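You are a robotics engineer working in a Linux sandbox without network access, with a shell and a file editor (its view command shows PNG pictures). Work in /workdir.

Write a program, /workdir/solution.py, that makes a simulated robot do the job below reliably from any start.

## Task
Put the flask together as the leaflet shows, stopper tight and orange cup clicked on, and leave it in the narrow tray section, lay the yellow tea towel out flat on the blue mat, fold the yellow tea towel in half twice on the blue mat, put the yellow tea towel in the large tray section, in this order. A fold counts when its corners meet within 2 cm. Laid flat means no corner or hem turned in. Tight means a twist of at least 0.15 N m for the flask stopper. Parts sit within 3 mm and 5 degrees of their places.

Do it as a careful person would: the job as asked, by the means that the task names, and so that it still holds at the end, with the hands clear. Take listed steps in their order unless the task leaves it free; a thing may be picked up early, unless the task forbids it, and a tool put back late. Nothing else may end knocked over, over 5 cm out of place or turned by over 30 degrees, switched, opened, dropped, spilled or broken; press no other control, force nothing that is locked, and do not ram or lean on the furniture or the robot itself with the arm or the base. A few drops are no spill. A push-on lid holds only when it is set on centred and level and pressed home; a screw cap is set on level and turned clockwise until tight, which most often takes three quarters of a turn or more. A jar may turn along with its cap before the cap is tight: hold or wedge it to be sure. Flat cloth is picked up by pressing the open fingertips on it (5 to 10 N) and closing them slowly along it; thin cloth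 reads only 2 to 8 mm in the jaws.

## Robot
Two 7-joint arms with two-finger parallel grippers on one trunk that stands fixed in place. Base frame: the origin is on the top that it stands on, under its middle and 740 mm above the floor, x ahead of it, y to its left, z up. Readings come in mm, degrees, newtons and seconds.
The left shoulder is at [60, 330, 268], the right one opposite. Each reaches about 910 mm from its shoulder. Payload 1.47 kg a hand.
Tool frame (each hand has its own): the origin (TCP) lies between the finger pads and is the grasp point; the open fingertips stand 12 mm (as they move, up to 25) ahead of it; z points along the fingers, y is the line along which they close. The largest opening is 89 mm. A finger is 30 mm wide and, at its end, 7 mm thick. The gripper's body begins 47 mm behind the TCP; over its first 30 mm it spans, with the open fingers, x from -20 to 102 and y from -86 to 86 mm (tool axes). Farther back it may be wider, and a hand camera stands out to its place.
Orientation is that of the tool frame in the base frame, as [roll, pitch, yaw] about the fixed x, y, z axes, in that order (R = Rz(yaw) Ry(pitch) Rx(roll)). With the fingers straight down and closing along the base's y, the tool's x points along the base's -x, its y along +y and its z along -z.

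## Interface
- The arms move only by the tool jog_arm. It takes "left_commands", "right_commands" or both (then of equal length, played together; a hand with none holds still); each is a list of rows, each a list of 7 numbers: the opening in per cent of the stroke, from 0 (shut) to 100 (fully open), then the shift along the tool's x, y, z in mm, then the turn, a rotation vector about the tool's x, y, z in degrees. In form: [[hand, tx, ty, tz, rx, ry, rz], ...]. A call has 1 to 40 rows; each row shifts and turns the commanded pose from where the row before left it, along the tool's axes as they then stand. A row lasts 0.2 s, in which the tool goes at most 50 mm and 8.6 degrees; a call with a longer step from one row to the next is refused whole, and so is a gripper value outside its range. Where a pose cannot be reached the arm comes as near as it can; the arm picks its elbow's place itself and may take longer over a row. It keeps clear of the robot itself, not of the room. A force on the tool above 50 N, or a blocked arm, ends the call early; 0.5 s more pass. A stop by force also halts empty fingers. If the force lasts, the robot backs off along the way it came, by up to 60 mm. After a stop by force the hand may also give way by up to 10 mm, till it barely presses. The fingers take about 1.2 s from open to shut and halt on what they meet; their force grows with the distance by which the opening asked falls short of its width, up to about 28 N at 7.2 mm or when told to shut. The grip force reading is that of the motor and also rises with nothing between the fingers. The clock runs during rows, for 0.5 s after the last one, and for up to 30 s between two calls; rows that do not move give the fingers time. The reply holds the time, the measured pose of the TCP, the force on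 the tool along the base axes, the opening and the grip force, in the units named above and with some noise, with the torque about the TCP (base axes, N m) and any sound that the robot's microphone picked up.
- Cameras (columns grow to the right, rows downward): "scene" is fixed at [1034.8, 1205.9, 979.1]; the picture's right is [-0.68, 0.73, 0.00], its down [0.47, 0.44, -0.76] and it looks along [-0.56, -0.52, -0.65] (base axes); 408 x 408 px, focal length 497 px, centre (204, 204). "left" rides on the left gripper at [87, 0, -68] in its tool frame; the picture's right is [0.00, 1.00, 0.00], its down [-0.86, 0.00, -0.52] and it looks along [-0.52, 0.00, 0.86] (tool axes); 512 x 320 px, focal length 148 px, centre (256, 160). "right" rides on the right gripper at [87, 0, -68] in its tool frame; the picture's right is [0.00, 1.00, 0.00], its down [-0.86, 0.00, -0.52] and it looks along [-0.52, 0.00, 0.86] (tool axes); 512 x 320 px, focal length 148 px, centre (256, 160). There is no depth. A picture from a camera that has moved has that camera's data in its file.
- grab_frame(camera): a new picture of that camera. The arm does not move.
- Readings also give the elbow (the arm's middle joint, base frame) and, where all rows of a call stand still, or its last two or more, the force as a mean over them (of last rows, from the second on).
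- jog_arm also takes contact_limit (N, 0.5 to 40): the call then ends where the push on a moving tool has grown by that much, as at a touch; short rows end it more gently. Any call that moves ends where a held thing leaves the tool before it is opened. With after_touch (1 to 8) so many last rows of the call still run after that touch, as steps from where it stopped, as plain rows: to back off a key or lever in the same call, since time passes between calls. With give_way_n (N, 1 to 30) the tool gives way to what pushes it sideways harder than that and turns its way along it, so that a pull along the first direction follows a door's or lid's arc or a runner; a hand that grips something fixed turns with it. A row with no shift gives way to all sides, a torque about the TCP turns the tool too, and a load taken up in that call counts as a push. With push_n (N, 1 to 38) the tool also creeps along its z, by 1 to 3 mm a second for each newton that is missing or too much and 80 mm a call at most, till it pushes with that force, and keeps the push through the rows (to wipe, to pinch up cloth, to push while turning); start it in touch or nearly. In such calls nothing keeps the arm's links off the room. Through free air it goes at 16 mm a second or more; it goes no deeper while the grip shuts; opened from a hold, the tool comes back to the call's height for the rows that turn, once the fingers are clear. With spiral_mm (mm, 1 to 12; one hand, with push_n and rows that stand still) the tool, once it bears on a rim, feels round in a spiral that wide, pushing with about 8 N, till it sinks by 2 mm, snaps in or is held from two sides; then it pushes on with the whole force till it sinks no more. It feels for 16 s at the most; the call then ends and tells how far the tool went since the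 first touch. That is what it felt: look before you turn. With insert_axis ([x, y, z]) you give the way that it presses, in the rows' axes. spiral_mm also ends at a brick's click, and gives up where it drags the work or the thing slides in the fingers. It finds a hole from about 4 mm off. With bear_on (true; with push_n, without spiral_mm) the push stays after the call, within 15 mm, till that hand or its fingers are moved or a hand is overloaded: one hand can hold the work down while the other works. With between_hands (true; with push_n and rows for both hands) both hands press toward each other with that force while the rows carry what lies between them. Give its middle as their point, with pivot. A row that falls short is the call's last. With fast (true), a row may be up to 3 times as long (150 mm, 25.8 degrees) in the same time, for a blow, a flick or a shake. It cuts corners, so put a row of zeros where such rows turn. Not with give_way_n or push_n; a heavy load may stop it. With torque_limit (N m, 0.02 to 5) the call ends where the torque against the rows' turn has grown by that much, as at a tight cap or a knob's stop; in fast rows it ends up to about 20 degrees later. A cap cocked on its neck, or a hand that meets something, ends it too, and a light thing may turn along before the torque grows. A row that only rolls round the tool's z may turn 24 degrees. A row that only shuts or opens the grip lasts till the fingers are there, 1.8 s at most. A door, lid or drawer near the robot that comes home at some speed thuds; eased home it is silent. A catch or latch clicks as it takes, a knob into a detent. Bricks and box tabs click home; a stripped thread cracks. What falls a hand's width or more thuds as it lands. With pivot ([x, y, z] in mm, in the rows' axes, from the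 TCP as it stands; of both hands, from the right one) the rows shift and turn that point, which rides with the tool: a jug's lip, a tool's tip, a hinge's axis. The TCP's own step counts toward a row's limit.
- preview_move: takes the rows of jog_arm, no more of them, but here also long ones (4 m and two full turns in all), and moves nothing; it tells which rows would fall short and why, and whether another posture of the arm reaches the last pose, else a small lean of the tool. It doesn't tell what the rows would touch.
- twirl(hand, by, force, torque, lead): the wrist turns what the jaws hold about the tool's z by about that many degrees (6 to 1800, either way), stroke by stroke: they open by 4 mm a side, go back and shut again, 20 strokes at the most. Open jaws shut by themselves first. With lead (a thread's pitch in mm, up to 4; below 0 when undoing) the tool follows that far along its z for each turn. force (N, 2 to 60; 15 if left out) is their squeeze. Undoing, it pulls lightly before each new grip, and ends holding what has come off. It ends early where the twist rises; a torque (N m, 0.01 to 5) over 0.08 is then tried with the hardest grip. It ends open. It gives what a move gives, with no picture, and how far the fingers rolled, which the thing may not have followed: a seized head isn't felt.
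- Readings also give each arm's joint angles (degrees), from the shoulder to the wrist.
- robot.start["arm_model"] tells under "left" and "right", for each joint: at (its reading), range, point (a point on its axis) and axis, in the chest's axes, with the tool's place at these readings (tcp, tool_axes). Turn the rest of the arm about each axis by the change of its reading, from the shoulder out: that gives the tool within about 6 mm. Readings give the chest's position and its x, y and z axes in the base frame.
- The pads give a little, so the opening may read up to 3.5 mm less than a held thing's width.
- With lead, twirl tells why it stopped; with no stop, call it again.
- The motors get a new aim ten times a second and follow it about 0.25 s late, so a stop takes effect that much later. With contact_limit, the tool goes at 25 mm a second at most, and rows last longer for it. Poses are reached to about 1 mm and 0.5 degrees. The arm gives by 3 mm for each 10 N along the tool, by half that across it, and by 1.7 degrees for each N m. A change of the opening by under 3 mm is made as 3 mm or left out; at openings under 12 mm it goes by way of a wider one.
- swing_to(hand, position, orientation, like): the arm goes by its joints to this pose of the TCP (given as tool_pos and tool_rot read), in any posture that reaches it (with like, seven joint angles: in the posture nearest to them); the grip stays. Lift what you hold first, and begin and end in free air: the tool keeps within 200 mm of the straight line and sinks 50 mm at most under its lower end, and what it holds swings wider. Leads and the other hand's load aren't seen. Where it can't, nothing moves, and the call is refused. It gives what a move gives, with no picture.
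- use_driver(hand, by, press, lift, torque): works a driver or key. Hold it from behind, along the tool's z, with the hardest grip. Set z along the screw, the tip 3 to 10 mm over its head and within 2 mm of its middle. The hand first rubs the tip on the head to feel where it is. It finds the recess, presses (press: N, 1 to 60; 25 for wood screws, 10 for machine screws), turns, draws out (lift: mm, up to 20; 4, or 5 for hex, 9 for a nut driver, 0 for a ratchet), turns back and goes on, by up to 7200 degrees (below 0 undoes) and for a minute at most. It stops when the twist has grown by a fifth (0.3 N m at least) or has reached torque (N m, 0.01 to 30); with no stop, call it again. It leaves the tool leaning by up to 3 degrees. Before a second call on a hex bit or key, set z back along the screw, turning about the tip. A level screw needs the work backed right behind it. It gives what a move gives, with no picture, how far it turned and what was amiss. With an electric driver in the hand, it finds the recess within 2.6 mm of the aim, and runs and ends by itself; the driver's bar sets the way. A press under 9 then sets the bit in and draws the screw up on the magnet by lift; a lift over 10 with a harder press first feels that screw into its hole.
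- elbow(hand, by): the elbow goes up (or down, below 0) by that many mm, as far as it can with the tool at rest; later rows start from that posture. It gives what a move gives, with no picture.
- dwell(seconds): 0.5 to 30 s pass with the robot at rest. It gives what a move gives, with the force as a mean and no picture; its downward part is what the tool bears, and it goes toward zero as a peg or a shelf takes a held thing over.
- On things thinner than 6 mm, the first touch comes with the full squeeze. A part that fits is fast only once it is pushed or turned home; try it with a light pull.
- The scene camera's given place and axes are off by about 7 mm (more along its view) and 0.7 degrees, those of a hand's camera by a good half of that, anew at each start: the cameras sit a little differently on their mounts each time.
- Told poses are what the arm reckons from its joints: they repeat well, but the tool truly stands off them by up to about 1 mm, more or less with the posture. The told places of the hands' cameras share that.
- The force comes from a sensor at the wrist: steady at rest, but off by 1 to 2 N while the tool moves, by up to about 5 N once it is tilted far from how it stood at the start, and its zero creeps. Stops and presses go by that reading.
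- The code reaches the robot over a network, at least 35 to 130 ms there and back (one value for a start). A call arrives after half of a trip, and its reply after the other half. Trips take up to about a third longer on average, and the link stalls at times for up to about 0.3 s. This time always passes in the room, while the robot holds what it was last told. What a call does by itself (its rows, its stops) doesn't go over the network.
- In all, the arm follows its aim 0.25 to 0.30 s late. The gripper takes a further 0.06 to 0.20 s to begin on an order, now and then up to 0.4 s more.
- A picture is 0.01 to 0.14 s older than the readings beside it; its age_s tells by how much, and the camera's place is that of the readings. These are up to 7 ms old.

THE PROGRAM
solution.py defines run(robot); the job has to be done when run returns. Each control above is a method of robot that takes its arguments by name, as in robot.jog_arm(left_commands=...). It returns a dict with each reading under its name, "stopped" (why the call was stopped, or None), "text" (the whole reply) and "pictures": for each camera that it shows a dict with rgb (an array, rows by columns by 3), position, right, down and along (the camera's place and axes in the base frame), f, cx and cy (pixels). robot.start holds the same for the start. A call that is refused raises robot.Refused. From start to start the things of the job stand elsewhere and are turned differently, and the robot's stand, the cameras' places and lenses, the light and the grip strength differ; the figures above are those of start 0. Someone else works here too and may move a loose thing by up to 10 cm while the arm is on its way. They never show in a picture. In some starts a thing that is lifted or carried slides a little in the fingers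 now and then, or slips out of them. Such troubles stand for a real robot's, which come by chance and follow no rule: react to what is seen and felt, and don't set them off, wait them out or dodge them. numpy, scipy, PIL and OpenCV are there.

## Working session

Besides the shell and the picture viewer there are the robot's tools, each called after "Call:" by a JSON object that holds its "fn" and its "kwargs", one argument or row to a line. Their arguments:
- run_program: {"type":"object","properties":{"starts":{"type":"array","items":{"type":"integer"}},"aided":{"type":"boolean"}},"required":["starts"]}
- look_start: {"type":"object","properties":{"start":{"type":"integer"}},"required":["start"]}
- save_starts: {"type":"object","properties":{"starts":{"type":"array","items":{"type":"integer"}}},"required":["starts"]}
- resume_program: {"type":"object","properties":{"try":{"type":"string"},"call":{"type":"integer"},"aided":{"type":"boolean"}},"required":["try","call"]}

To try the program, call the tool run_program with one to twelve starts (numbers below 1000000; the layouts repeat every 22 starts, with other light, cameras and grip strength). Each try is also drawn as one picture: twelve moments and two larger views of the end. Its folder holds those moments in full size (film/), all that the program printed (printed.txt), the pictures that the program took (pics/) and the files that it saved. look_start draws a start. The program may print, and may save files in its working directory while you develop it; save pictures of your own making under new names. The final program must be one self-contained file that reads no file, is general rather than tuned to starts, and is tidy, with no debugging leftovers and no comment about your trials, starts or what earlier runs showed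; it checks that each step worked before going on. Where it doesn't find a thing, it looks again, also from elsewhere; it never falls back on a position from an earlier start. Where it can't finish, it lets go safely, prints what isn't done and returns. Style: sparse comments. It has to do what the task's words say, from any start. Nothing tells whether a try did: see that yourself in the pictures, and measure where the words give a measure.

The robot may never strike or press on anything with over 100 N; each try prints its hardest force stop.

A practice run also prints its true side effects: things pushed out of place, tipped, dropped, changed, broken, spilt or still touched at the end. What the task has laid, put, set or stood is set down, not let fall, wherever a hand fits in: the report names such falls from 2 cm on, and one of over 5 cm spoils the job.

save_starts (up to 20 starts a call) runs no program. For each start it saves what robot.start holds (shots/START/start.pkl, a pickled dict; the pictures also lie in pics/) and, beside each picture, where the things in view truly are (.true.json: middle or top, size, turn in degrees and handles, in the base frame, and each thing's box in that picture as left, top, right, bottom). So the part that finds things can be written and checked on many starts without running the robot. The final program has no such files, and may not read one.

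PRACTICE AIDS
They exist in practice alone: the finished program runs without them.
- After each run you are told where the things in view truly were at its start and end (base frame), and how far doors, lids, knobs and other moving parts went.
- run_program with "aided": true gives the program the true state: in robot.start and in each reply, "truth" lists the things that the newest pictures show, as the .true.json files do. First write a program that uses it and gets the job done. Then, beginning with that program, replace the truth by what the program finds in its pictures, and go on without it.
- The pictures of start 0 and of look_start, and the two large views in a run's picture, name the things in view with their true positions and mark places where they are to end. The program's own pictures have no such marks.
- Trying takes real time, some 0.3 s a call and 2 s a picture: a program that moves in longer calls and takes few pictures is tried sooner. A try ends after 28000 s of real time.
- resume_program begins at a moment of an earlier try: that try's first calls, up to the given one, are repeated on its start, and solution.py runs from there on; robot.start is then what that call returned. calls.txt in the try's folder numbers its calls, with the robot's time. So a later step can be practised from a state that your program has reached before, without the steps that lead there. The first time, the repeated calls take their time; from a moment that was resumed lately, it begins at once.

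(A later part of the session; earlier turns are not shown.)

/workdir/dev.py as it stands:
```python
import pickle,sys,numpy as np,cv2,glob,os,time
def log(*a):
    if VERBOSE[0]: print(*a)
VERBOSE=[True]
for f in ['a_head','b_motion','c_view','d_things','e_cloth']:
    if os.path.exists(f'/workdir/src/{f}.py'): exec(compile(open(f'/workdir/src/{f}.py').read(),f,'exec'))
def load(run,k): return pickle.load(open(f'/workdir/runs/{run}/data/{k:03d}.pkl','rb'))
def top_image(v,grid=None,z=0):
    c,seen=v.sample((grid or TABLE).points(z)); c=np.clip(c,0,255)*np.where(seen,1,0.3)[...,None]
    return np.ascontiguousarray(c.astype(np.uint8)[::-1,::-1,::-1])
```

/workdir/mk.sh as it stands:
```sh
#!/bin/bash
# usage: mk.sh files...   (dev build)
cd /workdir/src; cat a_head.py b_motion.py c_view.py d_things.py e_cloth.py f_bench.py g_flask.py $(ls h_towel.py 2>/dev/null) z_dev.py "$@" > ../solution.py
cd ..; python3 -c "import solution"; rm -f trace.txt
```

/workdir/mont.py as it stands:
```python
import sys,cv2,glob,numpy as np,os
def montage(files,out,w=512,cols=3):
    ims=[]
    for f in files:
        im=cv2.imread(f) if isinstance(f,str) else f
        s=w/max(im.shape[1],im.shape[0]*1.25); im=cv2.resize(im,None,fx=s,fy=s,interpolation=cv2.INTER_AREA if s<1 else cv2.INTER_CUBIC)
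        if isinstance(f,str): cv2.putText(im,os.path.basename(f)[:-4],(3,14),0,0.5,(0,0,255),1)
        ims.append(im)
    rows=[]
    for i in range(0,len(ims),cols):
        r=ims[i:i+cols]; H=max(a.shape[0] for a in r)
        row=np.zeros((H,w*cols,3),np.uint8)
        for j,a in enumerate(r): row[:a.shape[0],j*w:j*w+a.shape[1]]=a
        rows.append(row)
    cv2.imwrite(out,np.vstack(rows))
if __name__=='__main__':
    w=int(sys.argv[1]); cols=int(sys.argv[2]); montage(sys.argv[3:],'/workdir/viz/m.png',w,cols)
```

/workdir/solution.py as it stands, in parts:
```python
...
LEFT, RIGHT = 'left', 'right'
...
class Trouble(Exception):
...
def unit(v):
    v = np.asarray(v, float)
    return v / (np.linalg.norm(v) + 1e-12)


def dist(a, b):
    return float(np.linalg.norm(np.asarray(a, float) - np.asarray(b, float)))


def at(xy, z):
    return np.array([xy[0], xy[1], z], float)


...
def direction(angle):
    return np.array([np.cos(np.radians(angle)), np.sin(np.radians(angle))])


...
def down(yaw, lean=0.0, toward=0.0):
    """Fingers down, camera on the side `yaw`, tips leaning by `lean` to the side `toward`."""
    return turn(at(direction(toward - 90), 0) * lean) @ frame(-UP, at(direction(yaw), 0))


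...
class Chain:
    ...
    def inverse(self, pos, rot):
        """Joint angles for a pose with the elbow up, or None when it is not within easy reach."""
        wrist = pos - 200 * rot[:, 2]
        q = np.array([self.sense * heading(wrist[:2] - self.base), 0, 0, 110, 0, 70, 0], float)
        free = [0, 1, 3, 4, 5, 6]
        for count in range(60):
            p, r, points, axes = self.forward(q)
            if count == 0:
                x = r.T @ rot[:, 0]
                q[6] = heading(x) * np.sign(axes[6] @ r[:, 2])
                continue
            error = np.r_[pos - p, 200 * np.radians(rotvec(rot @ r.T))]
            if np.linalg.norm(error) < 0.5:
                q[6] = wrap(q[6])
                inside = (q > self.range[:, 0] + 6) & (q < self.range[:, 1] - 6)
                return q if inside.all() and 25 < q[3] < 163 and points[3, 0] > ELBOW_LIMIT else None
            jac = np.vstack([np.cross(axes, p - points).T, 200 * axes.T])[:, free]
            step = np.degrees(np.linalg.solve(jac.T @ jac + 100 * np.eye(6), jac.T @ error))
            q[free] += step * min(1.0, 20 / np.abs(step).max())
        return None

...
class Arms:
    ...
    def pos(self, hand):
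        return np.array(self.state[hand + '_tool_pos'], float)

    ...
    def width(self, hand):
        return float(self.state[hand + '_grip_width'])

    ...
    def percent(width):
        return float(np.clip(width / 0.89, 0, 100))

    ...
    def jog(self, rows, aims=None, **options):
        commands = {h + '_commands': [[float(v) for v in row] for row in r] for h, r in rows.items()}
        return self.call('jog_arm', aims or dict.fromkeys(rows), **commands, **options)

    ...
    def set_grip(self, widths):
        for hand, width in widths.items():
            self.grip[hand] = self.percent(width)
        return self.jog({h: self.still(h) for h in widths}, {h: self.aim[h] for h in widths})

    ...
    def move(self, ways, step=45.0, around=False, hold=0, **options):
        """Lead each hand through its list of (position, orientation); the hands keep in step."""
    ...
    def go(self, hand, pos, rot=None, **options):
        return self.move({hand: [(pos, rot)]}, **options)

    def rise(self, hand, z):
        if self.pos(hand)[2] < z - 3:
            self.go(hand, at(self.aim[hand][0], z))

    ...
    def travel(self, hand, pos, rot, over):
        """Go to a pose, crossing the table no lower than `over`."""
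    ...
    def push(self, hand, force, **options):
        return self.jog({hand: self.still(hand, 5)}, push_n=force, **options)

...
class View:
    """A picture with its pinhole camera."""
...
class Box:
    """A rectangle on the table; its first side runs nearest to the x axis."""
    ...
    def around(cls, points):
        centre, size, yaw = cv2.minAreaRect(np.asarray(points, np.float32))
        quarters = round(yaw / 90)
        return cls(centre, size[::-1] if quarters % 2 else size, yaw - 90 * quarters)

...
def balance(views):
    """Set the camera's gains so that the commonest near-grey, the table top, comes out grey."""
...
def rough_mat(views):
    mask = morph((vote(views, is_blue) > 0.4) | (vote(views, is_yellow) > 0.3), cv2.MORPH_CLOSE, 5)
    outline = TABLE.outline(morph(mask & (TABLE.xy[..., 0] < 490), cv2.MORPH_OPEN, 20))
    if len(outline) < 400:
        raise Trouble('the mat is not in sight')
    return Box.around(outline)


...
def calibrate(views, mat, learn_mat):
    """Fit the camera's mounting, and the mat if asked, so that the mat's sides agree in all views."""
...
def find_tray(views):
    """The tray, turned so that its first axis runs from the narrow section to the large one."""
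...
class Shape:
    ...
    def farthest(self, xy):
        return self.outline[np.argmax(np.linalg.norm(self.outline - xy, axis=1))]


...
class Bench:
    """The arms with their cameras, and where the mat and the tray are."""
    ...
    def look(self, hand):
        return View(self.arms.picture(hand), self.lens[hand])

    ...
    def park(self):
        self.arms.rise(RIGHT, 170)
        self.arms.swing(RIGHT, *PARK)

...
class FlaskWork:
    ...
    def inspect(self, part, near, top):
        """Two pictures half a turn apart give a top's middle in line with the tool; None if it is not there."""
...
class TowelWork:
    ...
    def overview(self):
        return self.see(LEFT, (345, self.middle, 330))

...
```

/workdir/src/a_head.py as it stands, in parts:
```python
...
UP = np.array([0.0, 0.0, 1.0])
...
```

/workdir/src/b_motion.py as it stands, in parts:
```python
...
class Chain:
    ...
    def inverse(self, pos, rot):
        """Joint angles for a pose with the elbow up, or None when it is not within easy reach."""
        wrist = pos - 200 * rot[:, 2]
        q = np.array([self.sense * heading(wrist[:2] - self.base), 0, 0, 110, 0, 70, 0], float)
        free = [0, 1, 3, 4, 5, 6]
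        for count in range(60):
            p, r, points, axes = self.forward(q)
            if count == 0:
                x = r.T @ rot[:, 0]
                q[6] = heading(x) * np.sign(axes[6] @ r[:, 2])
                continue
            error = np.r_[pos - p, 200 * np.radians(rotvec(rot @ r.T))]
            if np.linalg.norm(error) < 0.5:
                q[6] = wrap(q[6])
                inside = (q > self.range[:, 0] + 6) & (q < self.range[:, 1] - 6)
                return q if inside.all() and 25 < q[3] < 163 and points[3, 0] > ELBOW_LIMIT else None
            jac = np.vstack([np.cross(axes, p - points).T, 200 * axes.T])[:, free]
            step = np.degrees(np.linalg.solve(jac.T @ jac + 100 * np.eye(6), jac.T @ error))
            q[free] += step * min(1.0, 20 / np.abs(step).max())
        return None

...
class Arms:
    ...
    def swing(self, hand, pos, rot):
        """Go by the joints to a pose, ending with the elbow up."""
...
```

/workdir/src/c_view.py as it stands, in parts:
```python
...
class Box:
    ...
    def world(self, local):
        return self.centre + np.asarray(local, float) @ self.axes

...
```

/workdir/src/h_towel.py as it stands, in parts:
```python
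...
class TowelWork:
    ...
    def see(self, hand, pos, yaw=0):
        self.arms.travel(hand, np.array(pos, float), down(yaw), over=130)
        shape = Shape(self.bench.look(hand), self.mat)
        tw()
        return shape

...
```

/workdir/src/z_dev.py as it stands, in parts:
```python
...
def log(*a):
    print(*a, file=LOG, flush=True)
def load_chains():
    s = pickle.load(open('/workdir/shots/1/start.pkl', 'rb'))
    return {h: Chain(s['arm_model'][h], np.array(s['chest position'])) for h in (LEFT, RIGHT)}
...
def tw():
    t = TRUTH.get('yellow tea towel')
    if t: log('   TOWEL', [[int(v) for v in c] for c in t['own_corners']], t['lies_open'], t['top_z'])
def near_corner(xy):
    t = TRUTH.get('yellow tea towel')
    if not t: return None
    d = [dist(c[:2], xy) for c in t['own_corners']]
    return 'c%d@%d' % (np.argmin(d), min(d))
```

View /workdir/viz/m.png

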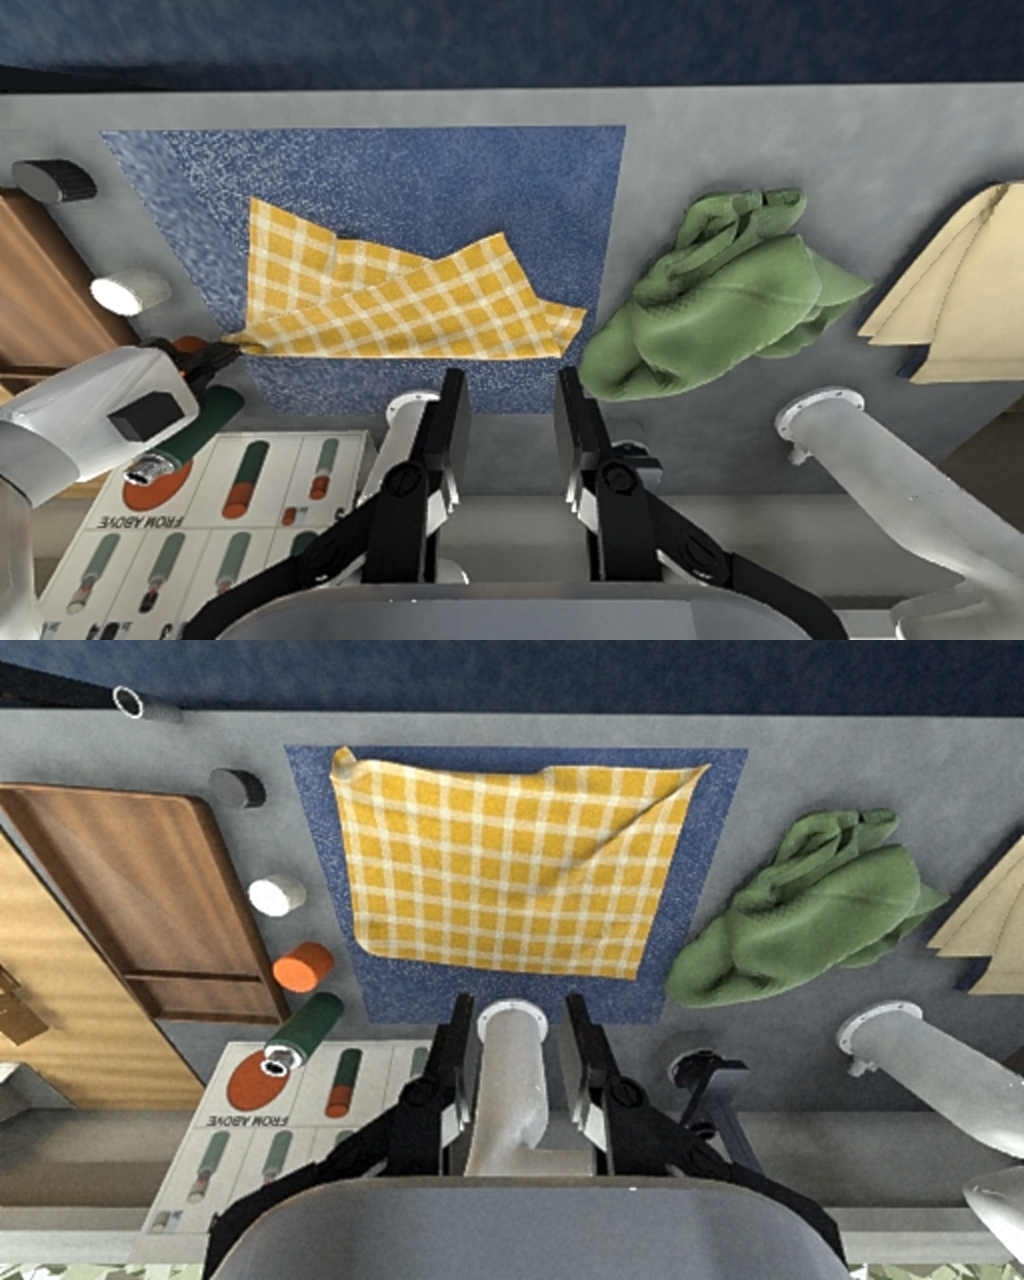

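```bash
cd /workdir && cat >> src/z_dev.py <<'E'

def restore(bench, run):
    """Calibration of an earlier try, for resumed runs."""
    cache = f'/workdir/runs/{run}/bench.pkl'
    if not os.path.exists(cache):
        ds = [pickle.load(open(f'/workdir/runs/{run}/data/{k:03d}.pkl', 'rb')) for k in range(1, 9)]
        vs = [View(d['picture'], bench.lens[d['camera']]) for d in ds]
        views, others = vs[:2] + vs[5:7], vs[2:5]
        balance(views); balance(others)
        mat = calibrate(views + vs[7:], rough_mat(views), True)
        calibrate(others, mat, False)
        tray = find_tray(views)
        pickle.dump(({h: (l.mount, l.gain) for h, l in bench.lens.items()}, (mat.centre, mat.size, mat.yaw), (tray.centre, tray.size, tray.yaw)), open(cache, 'wb'))
    lens, mat, tray = pickle.load(open(cache, 'rb'))
    for h, (m, g) in lens.items():
        bench.lens[h].mount, bench.lens[h].gain = m, g
    bench.mat, bench.tray = Box(*mat), Box(*tray)

def claim():
    """A running number, so that calls made together can try different things."""
    n = 0
    while True:
        try:
            os.mkdir(f'/workdir/viz/claim{n}')
            log('VARIANT', n, time.strftime('%H:%M:%S'))
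            return n
        except FileExistsError:
            n += 1
E
sed -i 's#cd ..; python3#rm -rf /workdir/viz/claim*; cd ..; python3#' mk.sh
cat > src/x8.py <<'E'

def reach(arms, hand, pos, yaw=90):
    """Fingers down, leaning about the closing axis if need be."""
    for lean in (0, 8, -8, 16, -16, 24, -24, 32, -32, 40, -40):
        rot = down(yaw, lean, yaw)
        tcp = np.asarray(pos, float) - rot[:, 2] * 25
        if arms.chain[hand].inverse(tcp, rot) is not None:
            return tcp, rot
    raise Trouble(f'the {hand} hand does not reach {np.round(pos)}')

def pinch(arms, hand, xy, yaw, opening, force, rows):
    arms.grip[hand] = arms.percent(opening)
    arms.travel(hand, *reach(arms, hand, at(xy, 90), yaw), over=110)
    arms.go(hand, *reach(arms, hand, at(xy, 30), yaw), hold=2)
    arms.go(hand, *reach(arms, hand, at(xy, 6), yaw), step=5, contact_limit=4)
    arms.push(hand, force)
    g = arms.grip[hand]
    arms.grip[hand] = 0
    t = arms.state['t']
    arms.jog({hand: [[g * (1 - (i + 1) / rows), 0, 0, 0, 0, 0, 0] for i in range(rows)]}, push_n=force)
    log('pinch', hand, np.round(xy), round(yaw), opening, force, rows, 'width', arms.width(hand), near_corner(xy), round(arms.state['t'] - t, 1))
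    return arms.width(hand) > 0.5

def lead(arms, marks, span, mid, step=35, **options):
    ways = {h: [reach(arms, h, (x, mid + s * span / 2, z)) for x, z in marks] for h, s in ((LEFT, 1), (RIGHT, -1))}
    arms.move(ways, step, **options)

def run(robot):
    bench = Bench(robot); arms = bench.arms
    restore(bench, '011_start2')
    opening, inx, force, rows = [(30, 18, 7, 4), (40, 22, 7, 4), (24, 15, 9, 4), (40, 12, 7, 8)][claim() % 4]
    work = TowelWork(bench)
    mid = 335
    for way in (-1, 1, 1, 1):
        shape = work.overview()
        box = Box.around(shape.outline)
        log('box', box.centre.round(), box.size.round(), round(box.yaw), round(len(shape.cells) * 4 / box.size.prod(), 3))
        for hand, side in ((LEFT, 1), (RIGHT, -1)):
            corner = shape.farthest(shape.centre - 1000 * unit((way, side)))
            for k in range(4):
                xy = corner - np.array([way * (inx + 6 * k), side * (17 + 3 * k)]) @ box.axes
                if pinch(arms, hand, xy, 90 + box.yaw, opening + 8 * k, force, rows):
                    break
                arms.rise(hand, 70)
        bench.look(LEFT); bench.look(RIGHT); tw()
        span = dist(arms.pos(LEFT)[:2], arms.pos(RIGHT)[:2]) - 10
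        arms.move({h: [(at(arms.pos(h), 100), None)] for h in (LEFT, RIGHT)})
        lead(arms, [(400, 300)], span, mid, hold=1)
        arms.move({h: [(arms.aim[h][0] + (0, s * 25, 0), None)] for h, s in ((LEFT, 1), (RIGHT, -1))}, step=4, contact_limit=2)
        span = arms.pos(LEFT)[1] - arms.pos(RIGHT)[1] - 4
        log('span', span, arms.width(LEFT), arms.width(RIGHT))
        lead(arms, [(540, 300)], span, mid, hold=3)
        bench.look('scene')
        lead(arms, [(540, 200), (450, 130), (300, 50), (220, 20), (180, 14)], span, mid, step=25)
        arms.set_grip({LEFT: 40, RIGHT: 40})
        arms.move({h: [(arms.pos(h) + (-10, 0, 25), None), (arms.pos(h) + (-10, 0, 90), None)] for h in (LEFT, RIGHT)})
        bench.park()
    shape = work.overview()
    box = Box.around(shape.outline)
    log('box', box.centre.round(), box.size.round(), round(box.yaw), round(len(shape.cells) * 4 / box.size.prod(), 3))
E
./mk.sh x8.py; python3 - <<'E'
import os; os.chdir('/tmp')
import sys; sys.path.insert(0,'/workdir')
from solution import *
class A: pass
a=A(); a.chain=load_chains()
for h,y in ((LEFT,530),(RIGHT,140),(LEFT,500),(RIGHT,110)):
  for x,z in [(400,300),(540,300),(540,200),(450,130),(300,50),(220,20),(180,14),(180,90),(180,6)]:
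    try:
        p,r=reach(a,h,(x,y,z)); print(h,x,y,z,r[:,2].round(2),a.chain[h].inverse(p,r).round())
    except Trouble as e: print(e)
E
```

```text
left 400 530 300 [ 0.  0. -1.] [-30. -17.   0. 118.   0.  78.  60.]
left 540 530 300 [ 0.  0. -1.] [-23.   8.   0.  91.   0.  81.  67.]
left 540 530 200 [ 0.  0. -1.] [-23.  10.   0. 106.   0.  65.  67.]
left 450 530 130 [ 0.  0. -1.] [-27.  -1.   0. 130.   0.  50.  63.]
left 300 530 50 [ 0.  0. -1.] [-40. -13.   0. 160.   0.  33.  50.]
left 220 530 20 [ 0.   -0.28 -0.96] [-58.  -7.   0. 159.  13.  43.  22.]
left 180 530 14 [ 0.   -0.28 -0.96] [-65.  -9.   0. 163.  10.  42.  17.]
left 180 530 90 [ 0.   -0.28 -0.96] [-65. -24.   0. 159.   8.  60.  20.]
left 180 530 6 [ 0.   -0.28 -0.96] [-64.  -8.   0. 163.  11.  40.  16.]
right 400 140 300 [ 0.  0. -1.] [ 54.  22.   0.  73.  -0.  85. -36.]
right 540 140 300 [ 0.    0.14 -0.99] [ 42.  43.   0.  41.   6.  91. -48.]
right 540 140 200 [ 0.  0. -1.] [ 44.  46.   0.  51.  -0.  83. -46.]
right 450 140 130 [ 0.  0. -1.] [ 50.  31.   0.  87.  -0.  62. -40.]
right 300 140 50 [ 0.  0. -1.] [ 63.  23.   0. 114.  -0.  43. -27.]
right 220 140 20 [ 0.  0. -1.] [ 71.  21.   0. 122.  -0.  36. -19.]
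right 180 140 14 [ 0.  0. -1.] [ 76.  20.   0. 125.  -0.  34. -14.]
right 180 140 90 [ 0.  0. -1.] [ 76.  11.   0. 123.  -0.  46. -14.]
right 180 140 6 [ 0.  0. -1.] [ 76.  21.   0. 125.  -0.  33. -14.]
left 400 500 300 [ 0.  0. -1.] [-27. -19.   0. 120.   0.  79.  63.]
left 540 500 300 [ 0.  0. -1.] [-20.   6.   0.  94.   0.  80.  70.]
left 540 500 200 [ 0.  0. -1.] [-20.   8.   0. 108.   0.  64.  70.]
left 450 500 130 [ 0.  0. -1.] [-24.  -3.   0. 133.   0.  50.  66.]
left 300 500 50 [ 0.   -0.14 -0.99] [-39. -13.   0. 159.  10.  40.  43.]
left 220 500 20 [ 0.   -0.41 -0.91] [-58.  -5.   0. 157.  17.  49.  19.]
left 180 500 14 [ 0.   -0.41 -0.91] [-65.  -7.   0. 161.  13.  49.  14.]
left 180 500 90 [ 0.   -0.41 -0.91] [-66. -21.   0. 157.  10.  66.  18.]
left 180 500 6 [ 0.   -0.41 -0.91] [-65.  -5.   0. 161.  14.  47.  14.]
right 400 110 300 [ 0.  0. -1.] [ 52.  16.   0.  81.  -0.  83. -38.]
right 540 110 300 [ 0.    0.14 -0.99] [ 40.  34.   0.  55.   6.  86. -50.]
right 540 110 200 [ 0.  0. -1.] [ 43.  39.   0.  63.  -0.  78. -47.]
right 450 110 130 [ 0.  0. -1.] [ 48.  26.   0.  94.  -0.  60. -42.]
right 300 110 50 [ 0.  0. -1.] [ 61.  18.   0. 121.  -0.  41. -29.]
right 220 110 20 [ 0.  0. -1.] [ 70.  17.   0. 129.  -0.  34. -20.]
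right 180 110 14 [ 0.  0. -1.] [ 75.  16.   0. 132.  -0.  32. -15.]
right 180 110 90 [ 0.  0. -1.] [ 75.   7.   0. 129.  -0.  44. -15.]
right 180 110 6 [ 0.  0. -1.] [ 75.  17.   0. 132.  -0.  31. -15.]
```

```bash
cd /tmp && python3 - <<'E'
import sys; sys.path.insert(0,'/workdir')
import solution
from solution import *
c=load_chains()[LEFT]
print(c.range)
import inspect
src=inspect.getsource(Chain).replace('25 < q[3] < 163','True').replace('inside.all()','True')
exec(src,solution.__dict__)
c=solution.load_chains()[LEFT]
for z in (28,60,130,200,300,400):
  print(z,[(r,None if (q:=c.inverse(at(c.base+r*direction(55),z),down(90))) is None else (round(q[1]),round(q[3]),round(q[5]))) for r in (200,215,230,250,270,300)])
E
grep -h " L p" /workdir/runs/0*/trace.txt | sed -E 's/.* L p\[([^]]*)\].* q\[([^]]*)\].*/\1 \2/' | awk -F'[ ,]' '$7>163 && NF==10' | sort -u | head -20
```

```text
[[-175.  175.]
 [-116.  118.]
 [-175.  175.]
 [  -3.  181.]
 [-175.  175.]
 [ -95.  178.]
 [-175.  175.]]
28 [(200, (-28, 183, 25)), (215, (-24, 180, 23)), (230, (-19, 177, 22)), (250, (-15, 173, 22)), (270, (-11, 169, 21)), (300, (-5, 164, 22))]
60 [(200, (-41, 182, 39)), (215, (-35, 179, 36)), (230, (-30, 176, 34)), (250, (-24, 172, 32)), (270, (-19, 169, 30)), (300, (-13, 163, 30))]
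130 [(200, (-56, 175, 61)), (215, (-50, 173, 57)), (230, (-45, 171, 54)), (250, (-39, 167, 51)), (270, (-33, 164, 49)), (300, (-25, 159, 47))]
200 [(200, (-60, 165, 75)), (215, (-55, 163, 72)), (230, (-51, 161, 70)), (250, (-45, 159, 67)), (270, (-40, 156, 64)), (300, (-33, 151, 61))]
300 [(200, (-57, 148, 90)), (215, (-54, 146, 88)), (230, (-51, 145, 86)), (250, (-46, 143, 83)), (270, (-42, 140, 81)), (300, (-35, 137, 79))]
400 [(200, (-51, 128, 103)), (215, (-48, 127, 101)), (230, (-45, 125, 100)), (250, (-41, 123, 98)), (270, (-38, 122, 96)), (300, (-32, 118, 94))]
```

```bash
cd /workdir && sed -i 's/inside.all() and 25 < q\[3\] < 163 and/inside.all() and q[3] > 25 and/' src/b_motion.py && ./mk.sh x8.py
```

```text
(no output)
```

Call:
{"fn": "resume_program", "kwargs": {
  "try": "011_start2",
  "call": 61,
  "aided": true
}}

```text
start 2: the program ran to its end; ended at 338 s after 122 calls; force stops 0; side effects: none; picture: runs/012_start2/film.png
truly, at the start (base frame, mm): narrow tray section top [130.0, 823.0, 6.0], turned 86.0 degrees; flask body middle [106.0, 649.0, 68.0], turned -89.0 degrees; tea strainer middle [500.0, 694.0, 21.0], turned 52.0 degrees; white cup middle [308.0, 642.0, 20.0], turned 81.0 degrees; flask stopper middle [429.0, 644.0, 16.0], turned 40.0 degrees; orange cup middle [199.0, 641.0, 26.0], turned -113.0 degrees; yellow tea towel middle [230.0, 400.0, 20.0], its own corners [[256.0, 375.0, 2.0], [186.0, 320.0, 2.0], [237.0, 408.0, 27.0], [278.0, 554.0, 2.0]], 26% lying open; blue mat top [267.0, 327.0, 1.0], turned 90.0 degrees; large tray section top [299.0, 812.0, 6.0], turned 86.0 degrees; flask leaflet middle [-73.0, 646.0, 133.0], turned 91.0 degrees; picnic tray middle [257.0, 815.0, 14.0],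 turned 86.0 degrees; green shorts middle [281.0, -72.0, 30.0], its own corners (two of the hem, then the upper outer ends) [[232.0, -30.0, 1.0], [252.0, -138.0, 1.0], [270.0, -158.0, 35.0], [178.0, -68.0, 2.0]], the middle of its top edge [308.0, -154.0, 49.0], 23% lying open
truly, at the end (base frame, mm): narrow tray section top [130.0, 823.0, 6.0], turned 86.0 degrees; flask body middle [106.0, 649.0, 68.0], turned -89.0 degrees; tea strainer middle [500.0, 694.0, 21.0], turned 52.0 degrees; white cup middle [308.0, 642.0, 20.0], turned 81.0 degrees; flask stopper middle [429.0, 644.0, 16.0], turned 40.0 degrees; orange cup middle [199.0, 641.0, 26.0], turned -113.0 degrees; yellow tea towel middle [282.0, 341.0, 2.0], its own corners [[188.0, 121.0, 9.0], [427.0, 127.0, 5.0], [419.0, 560.0, 6.0], [185.0, 552.0, 13.0]], 91% lying open; blue mat top [267.0, 327.0, 1.0], turned 90.0 degrees; large tray section top [299.0, 812.0, 6.0], turned 86.0 degrees; green shorts middle [281.0, -72.0, 30.0], its own corners (two of the hem, then the upper outer ends) [[232.0, -30.0, 1.0], [252.0, -138.0, 1.0], [270.0, -158.0, 35.0], [178.0, -68.0, 2.0]], the middle of its top edge [308.0, -154.0, 49.0], 23% lying open; folded beige shorts middle [286.0, -433.0, 24.0], turned 91.0 degrees; folded blue shorts middle [294.0, -430.0, 8.0], turned 89.0 degrees
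```

Call:
{"fn": "resume_program", "kwargs": {
  "try": "011_start2",
  "call": 61,
  "aided": true
}}

```text
start 2: the program ran to its end; ended at 306 s after 98 calls; force stops 1, the hardest at 50 N; side effects: none; picture: runs/013_start2/film.png
truly, at the start (base frame, mm): narrow tray section top [130.0, 823.0, 6.0], turned 86.0 degrees; flask body middle [106.0, 649.0, 68.0], turned -89.0 degrees; tea strainer middle [500.0, 694.0, 21.0], turned 52.0 degrees; white cup middle [308.0, 642.0, 20.0], turned 81.0 degrees; flask stopper middle [429.0, 644.0, 16.0], turned 40.0 degrees; orange cup middle [199.0, 641.0, 26.0], turned -113.0 degrees; yellow tea towel middle [230.0, 400.0, 20.0], its own corners [[256.0, 375.0, 2.0], [186.0, 320.0, 2.0], [237.0, 408.0, 27.0], [278.0, 554.0, 2.0]], 26% lying open; blue mat top [267.0, 327.0, 1.0], turned 90.0 degrees; large tray section top [299.0, 812.0, 6.0], turned 86.0 degrees; flask leaflet middle [-73.0, 646.0, 133.0], turned 91.0 degrees; picnic tray middle [257.0, 815.0, 14.0], turned 86.0 degrees; green shorts middle [281.0, -72.0, 30.0], its own corners (two of the hem, then the upper outer ends) [[232.0, -30.0, 1.0], [252.0, -138.0, 1.0], [270.0, -158.0, 35.0], [178.0, -68.0, 2.0]], the middle of its top edge [308.0, -154.0, 49.0], 23% lying open
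truly, at the end (base frame, mm): narrow tray section top [130.0, 823.0, 6.0], turned 86.0 degrees; flask body middle [106.0, 649.0, 68.0], turned -89.0 degrees; tea strainer middle [500.0, 694.0, 21.0], turned 52.0 degrees; white cup middle [308.0, 642.0, 20.0], turned 81.0 degrees; flask stopper middle [429.0, 644.0, 16.0], turned 40.0 degrees; orange cup middle [199.0, 641.0, 26.0], turned -113.0 degrees; yellow tea towel middle [282.0, 337.0, 2.0], its own corners [[185.0, 120.0, 8.0], [422.0, 119.0, 2.0], [424.0, 553.0, 5.0], [189.0, 551.0, 13.0]], 90% lying open; blue mat top [267.0, 327.0, 1.0], turned 90.0 degrees; large tray section top [299.0, 812.0, 6.0], turned 86.0 degrees; green shorts middle [281.0, -72.0, 30.0], its own corners (two of the hem, then the upper outer ends) [[232.0, -30.0, 1.0], [252.0, -138.0, 1.0], [270.0, -158.0, 35.0], [178.0, -68.0, 2.0]], the middle of its top edge [308.0, -154.0, 49.0], 23% lying open; folded beige shorts middle [286.0, -433.0, 24.0], turned 91.0 degrees; folded blue shorts middle [294.0, -430.0, 8.0], turned 89.0 degrees
```

```bash
cd /workdir; for s in 012 013; do echo == $s; grep -E "^(VARIANT|pinch|length|span|flaps|box)|TOWEL" runs/${s}_start2/trace.txt | cut -c1-200; done; grep -i "force on" runs/013_start2/trace.txt | grep -v "as much as was asked" | cut -c1-500; python3 - <<'E'
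from dev import *
from mont import montage
ims=[]
for run in ('012_start2','013_start2'):
  for k in (5,9,13,17):
    d=load(run,k); ims.append(np.ascontiguousarray(d['picture']['rgb'][:190,130:400,::-1]))
montage(ims,'viz/m.png',400,4)
E
```

```text
== 012
VARIANT 0 01:09:36
   TOWEL [[457, 113, 14], [167, 134, 11], [230, 544, 2], [471, 517, 3]] 0.9 25.0
box [322. 341.] [299. 447.] -4 0.899
pinch left [231. 542.] 86 30 7 4 width 8.3 c2@2 7.2
pinch right [179. 146.] 86 30 7 4 width 2.0 c1@16 2.6
   TOWEL [[446, 106, 3], [174, 144, 1], [233, 539, 2], [471, 517, 2]] 0.88 25.0
span 417.7 2.4 1.5
   TOWEL [[450, 124, 4], [158, 134, 2], [180, 541, 2], [446, 560, 6]] 0.97 19.0
box [306. 343.] [302. 442.] -1 0.967
pinch left [428. 545.] 89 30 7 4 width 0.0 c3@23 7.8
pinch left [422. 542.] 89 38 7 4 width 2.7 c3@30 7.0
pinch right [428. 137.] 89 30 7 4 width 0.0 c0@25 6.8
pinch right [422. 140.] 89 38 7 4 width 2.7 c0@32 7.0
   TOWEL [[436, 128, 2], [174, 134, 2], [181, 543, 2], [438, 560, 2]] 0.93 17.0
span 406.20000000000005 2.7 2.7
   TOWEL [[186, 121, 8], [420, 124, 19], [418, 548, 18], [193, 552, 12]] 0.9 19.0
box [293. 337.] [277. 448.] 0 0.968
pinch left [402. 539.] 90 30 7 4 width 2.0 c2@18 3.0
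pinch right [398. 131.] 90 30 7 4 width 2.4 c1@23 2.6
   TOWEL [[202, 125, 11], [414, 125, 2], [415, 552, 2], [211, 554, 14]] 0.85 16.0
span 410.59999999999997 2.0 2.4
   TOWEL [[428, 113, 6], [187, 122, 15], [175, 546, 31], [435, 548, 4]] 0.9 31.0
box [296. 333.] [284. 445.] -1 0.946
pinch left [414. 533.] 89 30 7 4 width 0.0 c3@25 6.8
pinch left [408. 531.] 89 38 7 4 width 2.4 c3@32 2.8
pinch right [406. 125.] 89 30 7 4 width 0.0 c0@24 2.8
pinch right [400. 129.] 89 38 7 4 width 2.4 c0@31 2.6
   TOWEL [[415, 117, 2], [210, 126, 15], [194, 548, 34], [424, 547, 2]] 0.84 34.0
span 404.70000000000005 2.4 2.4
   TOWEL [[188, 121, 9], [427, 127, 5], [419, 560, 6], [185, 552, 13]] 0.91 13.0
box [290. 341.] [278. 446.] 1 0.97
== 013
VARIANT 1 01:18:52
   TOWEL [[457, 113, 14], [167, 134, 11], [230, 544, 2], [471, 517, 3]] 0.9 25.0
box [322. 341.] [300. 447.] -4 0.899
pinch left [237. 544.] 86 40 7 4 width 2.7 c2@6 7.2
pinch right [183. 145.] 86 40 7 4 width 2.0 c1@19 7.2
   TOWEL [[447, 106, 4], [184, 149, 28], [237, 549, 1], [471, 517, 5]] 0.89 28.0
span 413.70000000000005 2.7 2.0
   TOWEL [[447, 130, 4], [150, 127, 7], [162, 552, 5], [431, 565, 6]] 0.96 30.0
box [297. 346.] [302. 454.] -1 0.943
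pinch left [408. 551.] 89 40 7 4 width 2.7 c3@26 7.2
pinch right [422. 145.] 89 40 7 4 width 2.7 c0@29 7.2
   TOWEL [[433, 132, 1], [167, 130, 7], [165, 557, 2], [423, 567, 2]] 0.94 19.0
span 408.6 2.7 2.7
   TOWEL [[189, 119, 9], [429, 118, 2], [428, 550, 8], [193, 548, 14]] 0.91 14.0
box [296. 336.] [277. 447.] 0 0.967
pinch left [406. 535.] 90 40 7 4 width 2.7 c2@26 7.2
pinch right [402. 133.] 90 40 7 4 width 2.7 c1@30 7.2
   TOWEL [[205, 123, 12], [413, 120, 1], [418, 552, 2], [212, 550, 17]] 0.85 17.0
span 404.99999999999994 2.7 2.7
   TOWEL [[417, 113, 6], [182, 120, 5], [188, 551, 12], [429, 548, 3]] 0.91 12.0
box [290. 333.] [274. 445.] -1 0.981
pinch left [404. 532.] 89 40 7 4 width 2.7 c3@30 7.2
pinch right [392. 126.] 89 40 7 4 width 2.4 c0@27 3.2
   TOWEL [[403, 115, 1], [198, 124, 5], [206, 553, 13], [418, 548, 2]] 0.85 16.0
span 407.1 2.7 2.4
   TOWEL [[185, 120, 8], [422, 119, 2], [424, 553, 5], [189, 551, 13]] 0.9 13.0
box [291. 338.] [277. 447.] 0 0.97
  [137.2|28] jog_arm  R p[183.1,145.5,55.5] r[-180,0,86] F[0.0,0.4,0.0] M0.01 w39.6 g0 q[73,19,3,124,-1,37,-10] ['stopped in row 4 (left hand): the force on the tool passed its limit at 50 N (the readings are from after the stop); the commanded pose is now the mea']
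```

View /workdir/viz/m.png

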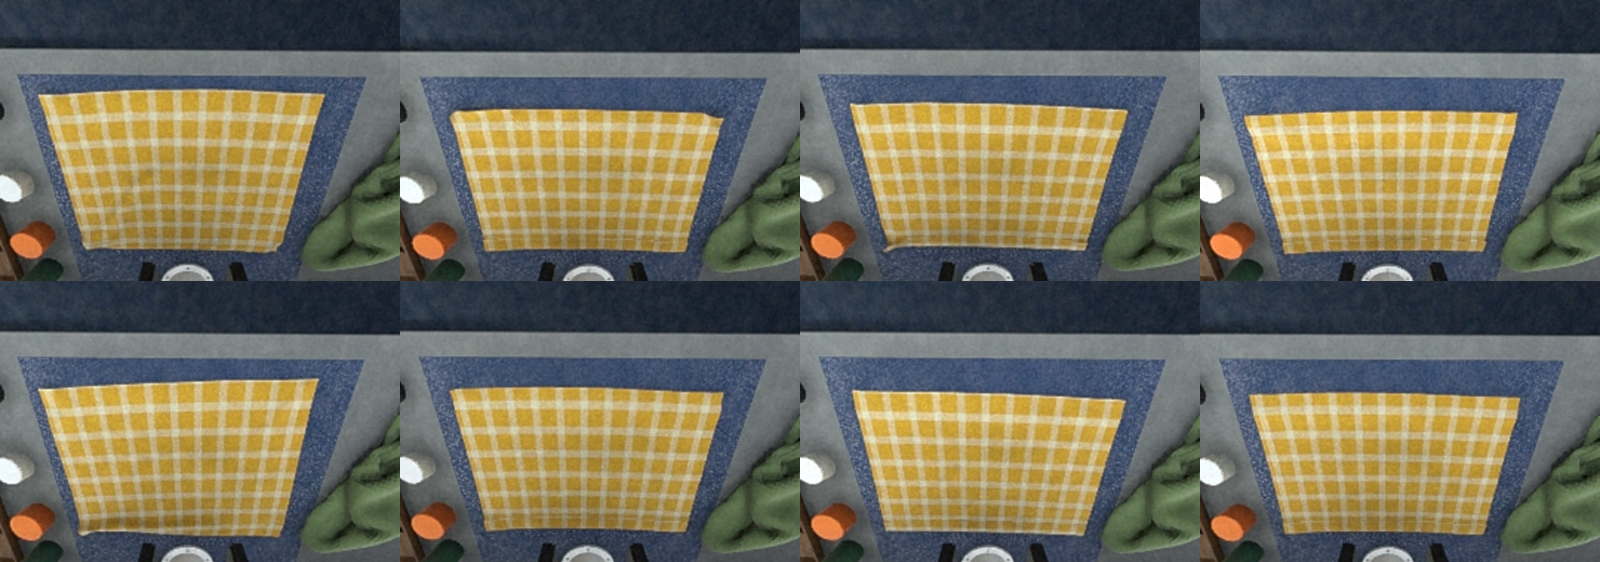

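```bash
cd /workdir && grep -B8 -A3 "passed its limit" runs/013_start2/trace.txt | cut -c1-210; grep -n "grab_frame" runs/012_start2/calls.txt | head -20; cat runs/013_start2/printed.txt | head
```

```text
box [322. 341.] [300. 447.] -4 0.899
  [121.8|2] swing_to  L p[236.6,543.9,114.9] r[180,0,86] F[0.1,0.0,0.2] M-0.01 w36.0 g0 q[-50,-28,-1,164,0,45,36] 
  [123.2|3] jog_arm  L p[237.0,543.0,55.1] r[-180,0,86] F[0.1,0.1,-0.1] M0.0 w40.0 g0 q[-50,-16,-1,168,-1,29,36] 
  [124.8|5] jog_arm {'contact_limit': 4} L p[237.1,543.5,30.9] r[-180,0,86] F[0.2,0.3,0.0] M0.0 w40.0 g0 q[-50,-10,-1,168,-1,22,36] 
  [126.4|7] jog_arm {'push_n': 7} L p[237.0,544.1,26.3] r[-180,0,86] F[-1.3,-1.3,6.8] M-0.02 w40.5 g0 q[-50,-9,-1,168,-1,21,36] 
  [133.6|21] jog_arm {'push_n': 7} L p[237.9,545.0,26.9] r[180,0,86] F[-0.1,1.2,6.7] M-0.01 w2.7 g7 q[-49,-9,-1,168,0,20,36] 
pinch left [237. 544.] 86 40 7 4 width 2.7 c2@6 7.2
  [135.3|24] swing_to  R p[183.2,145.9,114.9] r[-180,0,86] F[0.5,0.3,0.1] M0.01 w35.5 g0 q[73,13,2,121,-1,46,-10] 
  [137.2|28] jog_arm  R p[183.1,145.5,55.5] r[-180,0,86] F[0.0,0.4,0.0] M0.01 w39.6 g0 q[73,19,3,124,-1,37,-10] ['stopped in row 4 (left hand): the force on the tool passed its limit at 50 N (the readings are f
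  [138.8|32] jog_arm {'contact_limit': 4} R p[183.1,145.1,30.6] r[-180,0,86] F[-0.1,0.4,0.0] M0.01 w39.6 g0 q[73,22,3,124,-2,34,-9] 
  [140.4|34] jog_arm {'push_n': 7} R p[184.4,145.7,26.2] r[180,0,86] F[0.4,-2.2,7.4] M-0.05 w40.0 g1 q[73,23,2,124,-2,33,-9] 
  [147.6|50] jog_arm {'push_n': 7} R p[184.3,147.2,27.1] r[180,0,86] F[0.4,0.5,7.1] M0.01 w2.0 g9 q[73,23,3,124,-2,33,-9] 
3:3 2.7 s grab_frame
5:5 5.4 s grab_frame
7:7 8.1 s grab_frame
9:9 10.8 s grab_frame
11:11 12.9 s grab_frame
14:14 19.0 s grab_frame
16:16 22.3 s grab_frame
18:18 25.6 s grab_frame
20:20 29.4 s grab_frame
30:30 56.4 s grab_frame
39:39 78.2 s grab_frame
45:45 87.4 s grab_frame
54:54 107.7 s grab_frame
61:61 119.1 s grab_frame
63:63 120.6 s grab_frame
74:74 143.1 s grab_frame
75:75 143.2 s grab_frame
80:80 151.7 s grab_frame
87:87 164.0 s grab_frame
110:110 219.3 s grab_frame
```

```bash
cd /workdir && python3 - <<'E'
s=open('src/x8.py').read()
s=s[:s.index('def run(robot)')]
open('src/x9.py','w').write(s+'''
def outline(work, pos=None):
    shape = work.overview() if pos is None else work.see(LEFT, pos)
    box = Box.around(shape.outline)
    log('box', box.centre.round(), box.size.round(), round(box.yaw), round(len(shape.cells) * 4 / box.size.prod(), 3))
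    return box

def run(robot):
    bench = Bench(robot); arms = bench.arms
    restore(bench, '011_start2')
    work = TowelWork(bench)
    mid = 335
    box = outline(work)
    for hand, side in ((LEFT, 1), (RIGHT, -1)):
        pinch(arms, hand, box.world((0, side * (box.size[1] / 2 - 24))), 90 + box.yaw, 44, 7, 3)
        arms.go(hand, arms.pos(hand) + UP * 6)
    span = dist(arms.pos(LEFT)[:2], arms.pos(RIGHT)[:2])
    lead(arms, [(box.centre[0], 145)], span, mid, step=20, hold=2)
    bench.look('scene'); tw()
    log('forces', arms.force(LEFT), arms.force(RIGHT))
    lead(arms, [(470, 145), (455, 115), (400, 60), (340, 20), (300, 8)], span, mid, step=20)
    arms.set_grip({LEFT: 30, RIGHT: 30})
    arms.move({h: [(arms.pos(h) + (-15, 0, 8), None), (arms.pos(h) + (-25, 0, 90), None)] for h in (LEFT, RIGHT)}, 25)
    bench.park()
    box = outline(work)
    pinch(arms, LEFT, box.centre, box.yaw, 60, 9, 4)
    x, y = box.centre
    arms.move({LEFT: [reach(arms, LEFT, (x, y, 225), 0)]}, 20, hold=2)
    bench.look('scene'); tw()
    arms.move({LEFT: [reach(arms, LEFT, (x, y, z), 0) for y, z in ((200, 225), (220, 185), (300, 100), (400, 35), (480, 10))]}, 20)
    arms.set_grip({LEFT: 36})
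    arms.move({LEFT: [(arms.pos(LEFT) + (0, 15, 8), None), (arms.pos(LEFT) + (0, 25, 90), None)]}, 25)
    box = outline(work, (345, 380, 200))
''')
E
./mk.sh x9.py
```

```text
(no output)
```

Call:
{"fn": "resume_program", "kwargs": {
  "try": "012_start2",
  "call": 87,
  "aided": true
}}

```text
start 2: the program ran to its end; ended at 235 s after 37 calls; force stops 0; side effects: none; picture: runs/014_start2/film.png
truly, at the start (base frame, mm): narrow tray section top [130.0, 823.0, 6.0], turned 86.0 degrees; flask body middle [106.0, 649.0, 68.0], turned -89.0 degrees; tea strainer middle [500.0, 694.0, 21.0], turned 52.0 degrees; white cup middle [308.0, 642.0, 20.0], turned 81.0 degrees; flask stopper middle [429.0, 644.0, 16.0], turned 40.0 degrees; orange cup middle [199.0, 641.0, 26.0], turned -113.0 degrees; yellow tea towel middle [230.0, 400.0, 20.0], its own corners [[256.0, 375.0, 2.0], [186.0, 320.0, 2.0], [237.0, 408.0, 27.0], [278.0, 554.0, 2.0]], 26% lying open; blue mat top [267.0, 327.0, 1.0], turned 90.0 degrees; large tray section top [299.0, 812.0, 6.0], turned 86.0 degrees; flask leaflet middle [-73.0, 646.0, 133.0], turned 91.0 degrees; picnic tray middle [257.0, 815.0, 14.0], turned 86.0 degrees; green shorts middle [281.0, -72.0, 30.0], its own corners (two of the hem, then the upper outer ends) [[232.0, -30.0, 1.0], [252.0, -138.0, 1.0], [270.0, -158.0, 35.0], [178.0, -68.0, 2.0]], the middle of its top edge [308.0, -154.0, 49.0], 23% lying open
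truly, at the end (base frame, mm): narrow tray section top [130.0, 823.0, 6.0], turned 86.0 degrees; flask body middle [106.0, 649.0, 68.0], turned -89.0 degrees; tea strainer middle [500.0, 694.0, 21.0], turned 52.0 degrees; white cup middle [308.0, 642.0, 20.0], turned 81.0 degrees; flask stopper middle [429.0, 644.0, 16.0], turned 40.0 degrees; orange cup middle [199.0, 641.0, 26.0], turned -113.0 degrees; yellow tea towel middle [349.0, 366.0, 13.0], its own corners [[439.0, 294.0, 8.0], [310.0, 264.0, 14.0], [376.0, 307.0, 2.0], [413.0, 273.0, 2.0]], 27% lying open; blue mat top [267.0, 327.0, 1.0], turned 90.0 degrees; large tray section top [299.0, 812.0, 6.0], turned 86.0 degrees; green shorts middle [281.0, -72.0, 30.0], its own corners (two of the hem, then the upper outer ends) [[232.0, -30.0, 1.0], [252.0, -138.0, 1.0], [270.0, -158.0, 35.0], [178.0, -68.0, 2.0]], the middle of its top edge [308.0, -154.0, 49.0], 23% lying open; folded beige shorts middle [286.0, -433.0, 24.0], turned 91.0 degrees; folded blue shorts middle [294.0, -430.0, 8.0], turned 89.0 degrees
```

```bash
cd /workdir; grep -E "^(VARIANT|pinch|length|span|flaps|box|forces)|TOWEL" runs/014_start2/trace.txt | cut -c1-200; cat > show.py <<'E'
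import sys
from dev import *
from mont import montage
# usage: show.py W COLS run:k[:x0,y0,x1,y1] ...
ims=[]
for a in sys.argv[3:]:
    p=a.split(':'); 
    for k in p[1].split(','):
        d=load(p[0],int(k)); im=d['picture']['rgb'][...,::-1]
        if len(p)>2: x0,y0,x1,y1=map(int,p[2].split(',')); im=im[y0:y1,x0:x1]
        elif d['camera']=='scene': im=im[110:300,20:300]
        else: im=im[:200,110:410]
        ims.append(np.ascontiguousarray(im))
montage(ims,'viz/m.png',int(sys.argv[1]),int(sys.argv[2]))
E
python3 show.py 560 2 014_start2:2,3,4,5
```

```text
   TOWEL [[450, 124, 4], [158, 134, 2], [180, 541, 2], [446, 560, 6]] 0.97 19.0
box [303. 344.] [303. 442.] 0 0.964
pinch left [305. 541.] 90 44 7 3 width 2.7 c2@124 7.4
pinch right [302. 147.] 90 44 7 3 width 2.7 c1@144 7.2
   TOWEL [[313, 116, 12], [310, 123, 15], [304, 543, 21], [307, 548, 12]] 0.12 160.0
forces [ 0.2  0.4 -0.3] [0.  0.8 0. ]
   TOWEL [[430, 117, 22], [423, 125, 18], [428, 550, 10], [432, 549, 14]] 0.49 22.0
box [361. 331.] [163. 452.] -1 0.928
pinch left [361. 331.] -1 60 9 4 width 11.6 c1@214 3.9
   TOWEL [[413, 303, 27], [319, 257, 5], [361, 407, 19], [408, 356, 13]] 0.12 237.0
   TOWEL [[439, 294, 8], [310, 264, 14], [376, 307, 2], [413, 273, 2]] 0.27 39.0
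box [336. 378.] [208. 238.] -2 0.762
```

View /workdir/viz/m.png

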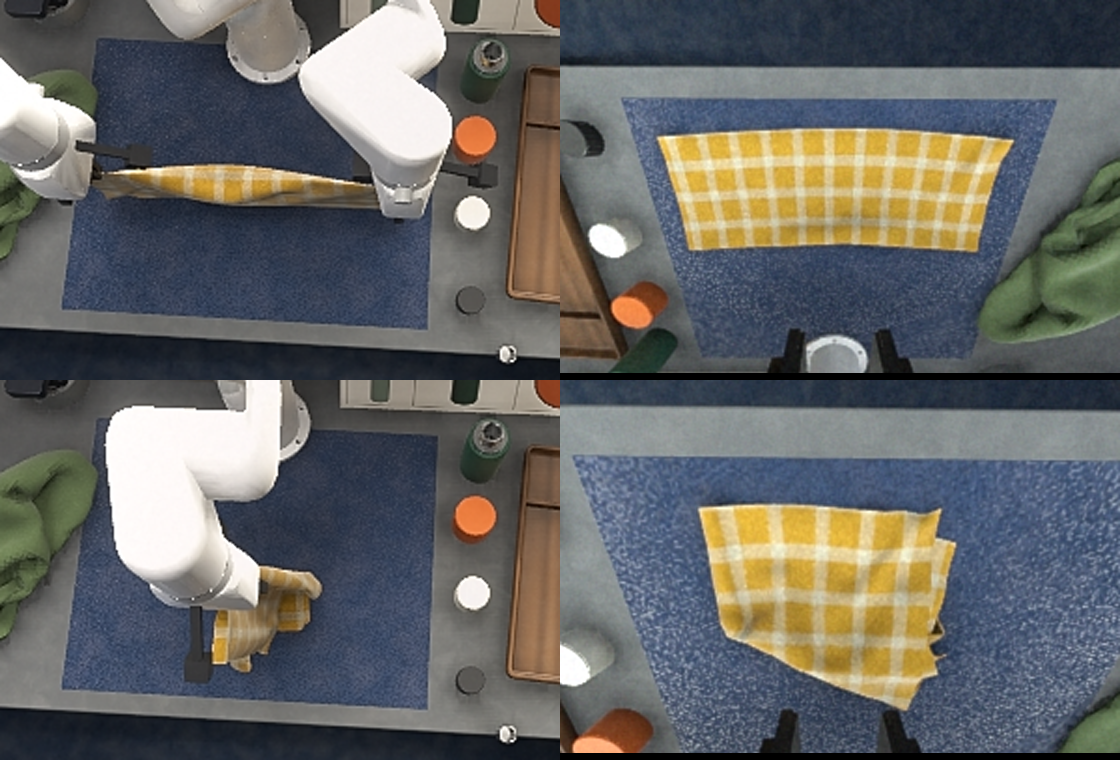

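```bash
cd /workdir
cat > src/x10.py <<'E'

def run(robot):
    bench = Bench(robot); arms = bench.arms
    arms.set_grip({LEFT: 50, RIGHT: 50})
    for lean, y in ((0, 200), (10, 200), (0, 289)):
        arms.swing(LEFT, (302, y, 110), down(-168))
        arms.swing(RIGHT, (470, y - 130, 110), down(0, -lean, 0))
        for x in (460, 440, 425, 412, 400, 390, 380):
            ok = arms.go(RIGHT, (x, y, 110), step=20, contact_limit=8 if x < 430 else 30)
            log('gap', lean, y, x - 302, ok, arms.pos(RIGHT), arms.pos(LEFT), arms.state['text'].split('\n')[-3:] if not ok else '')
            if not ok and x < 430: break
        bench.look('scene')
        arms.go(RIGHT, (470, y - 130, 110))
E
./mk.sh x10.py
```

```text
(no output)
```

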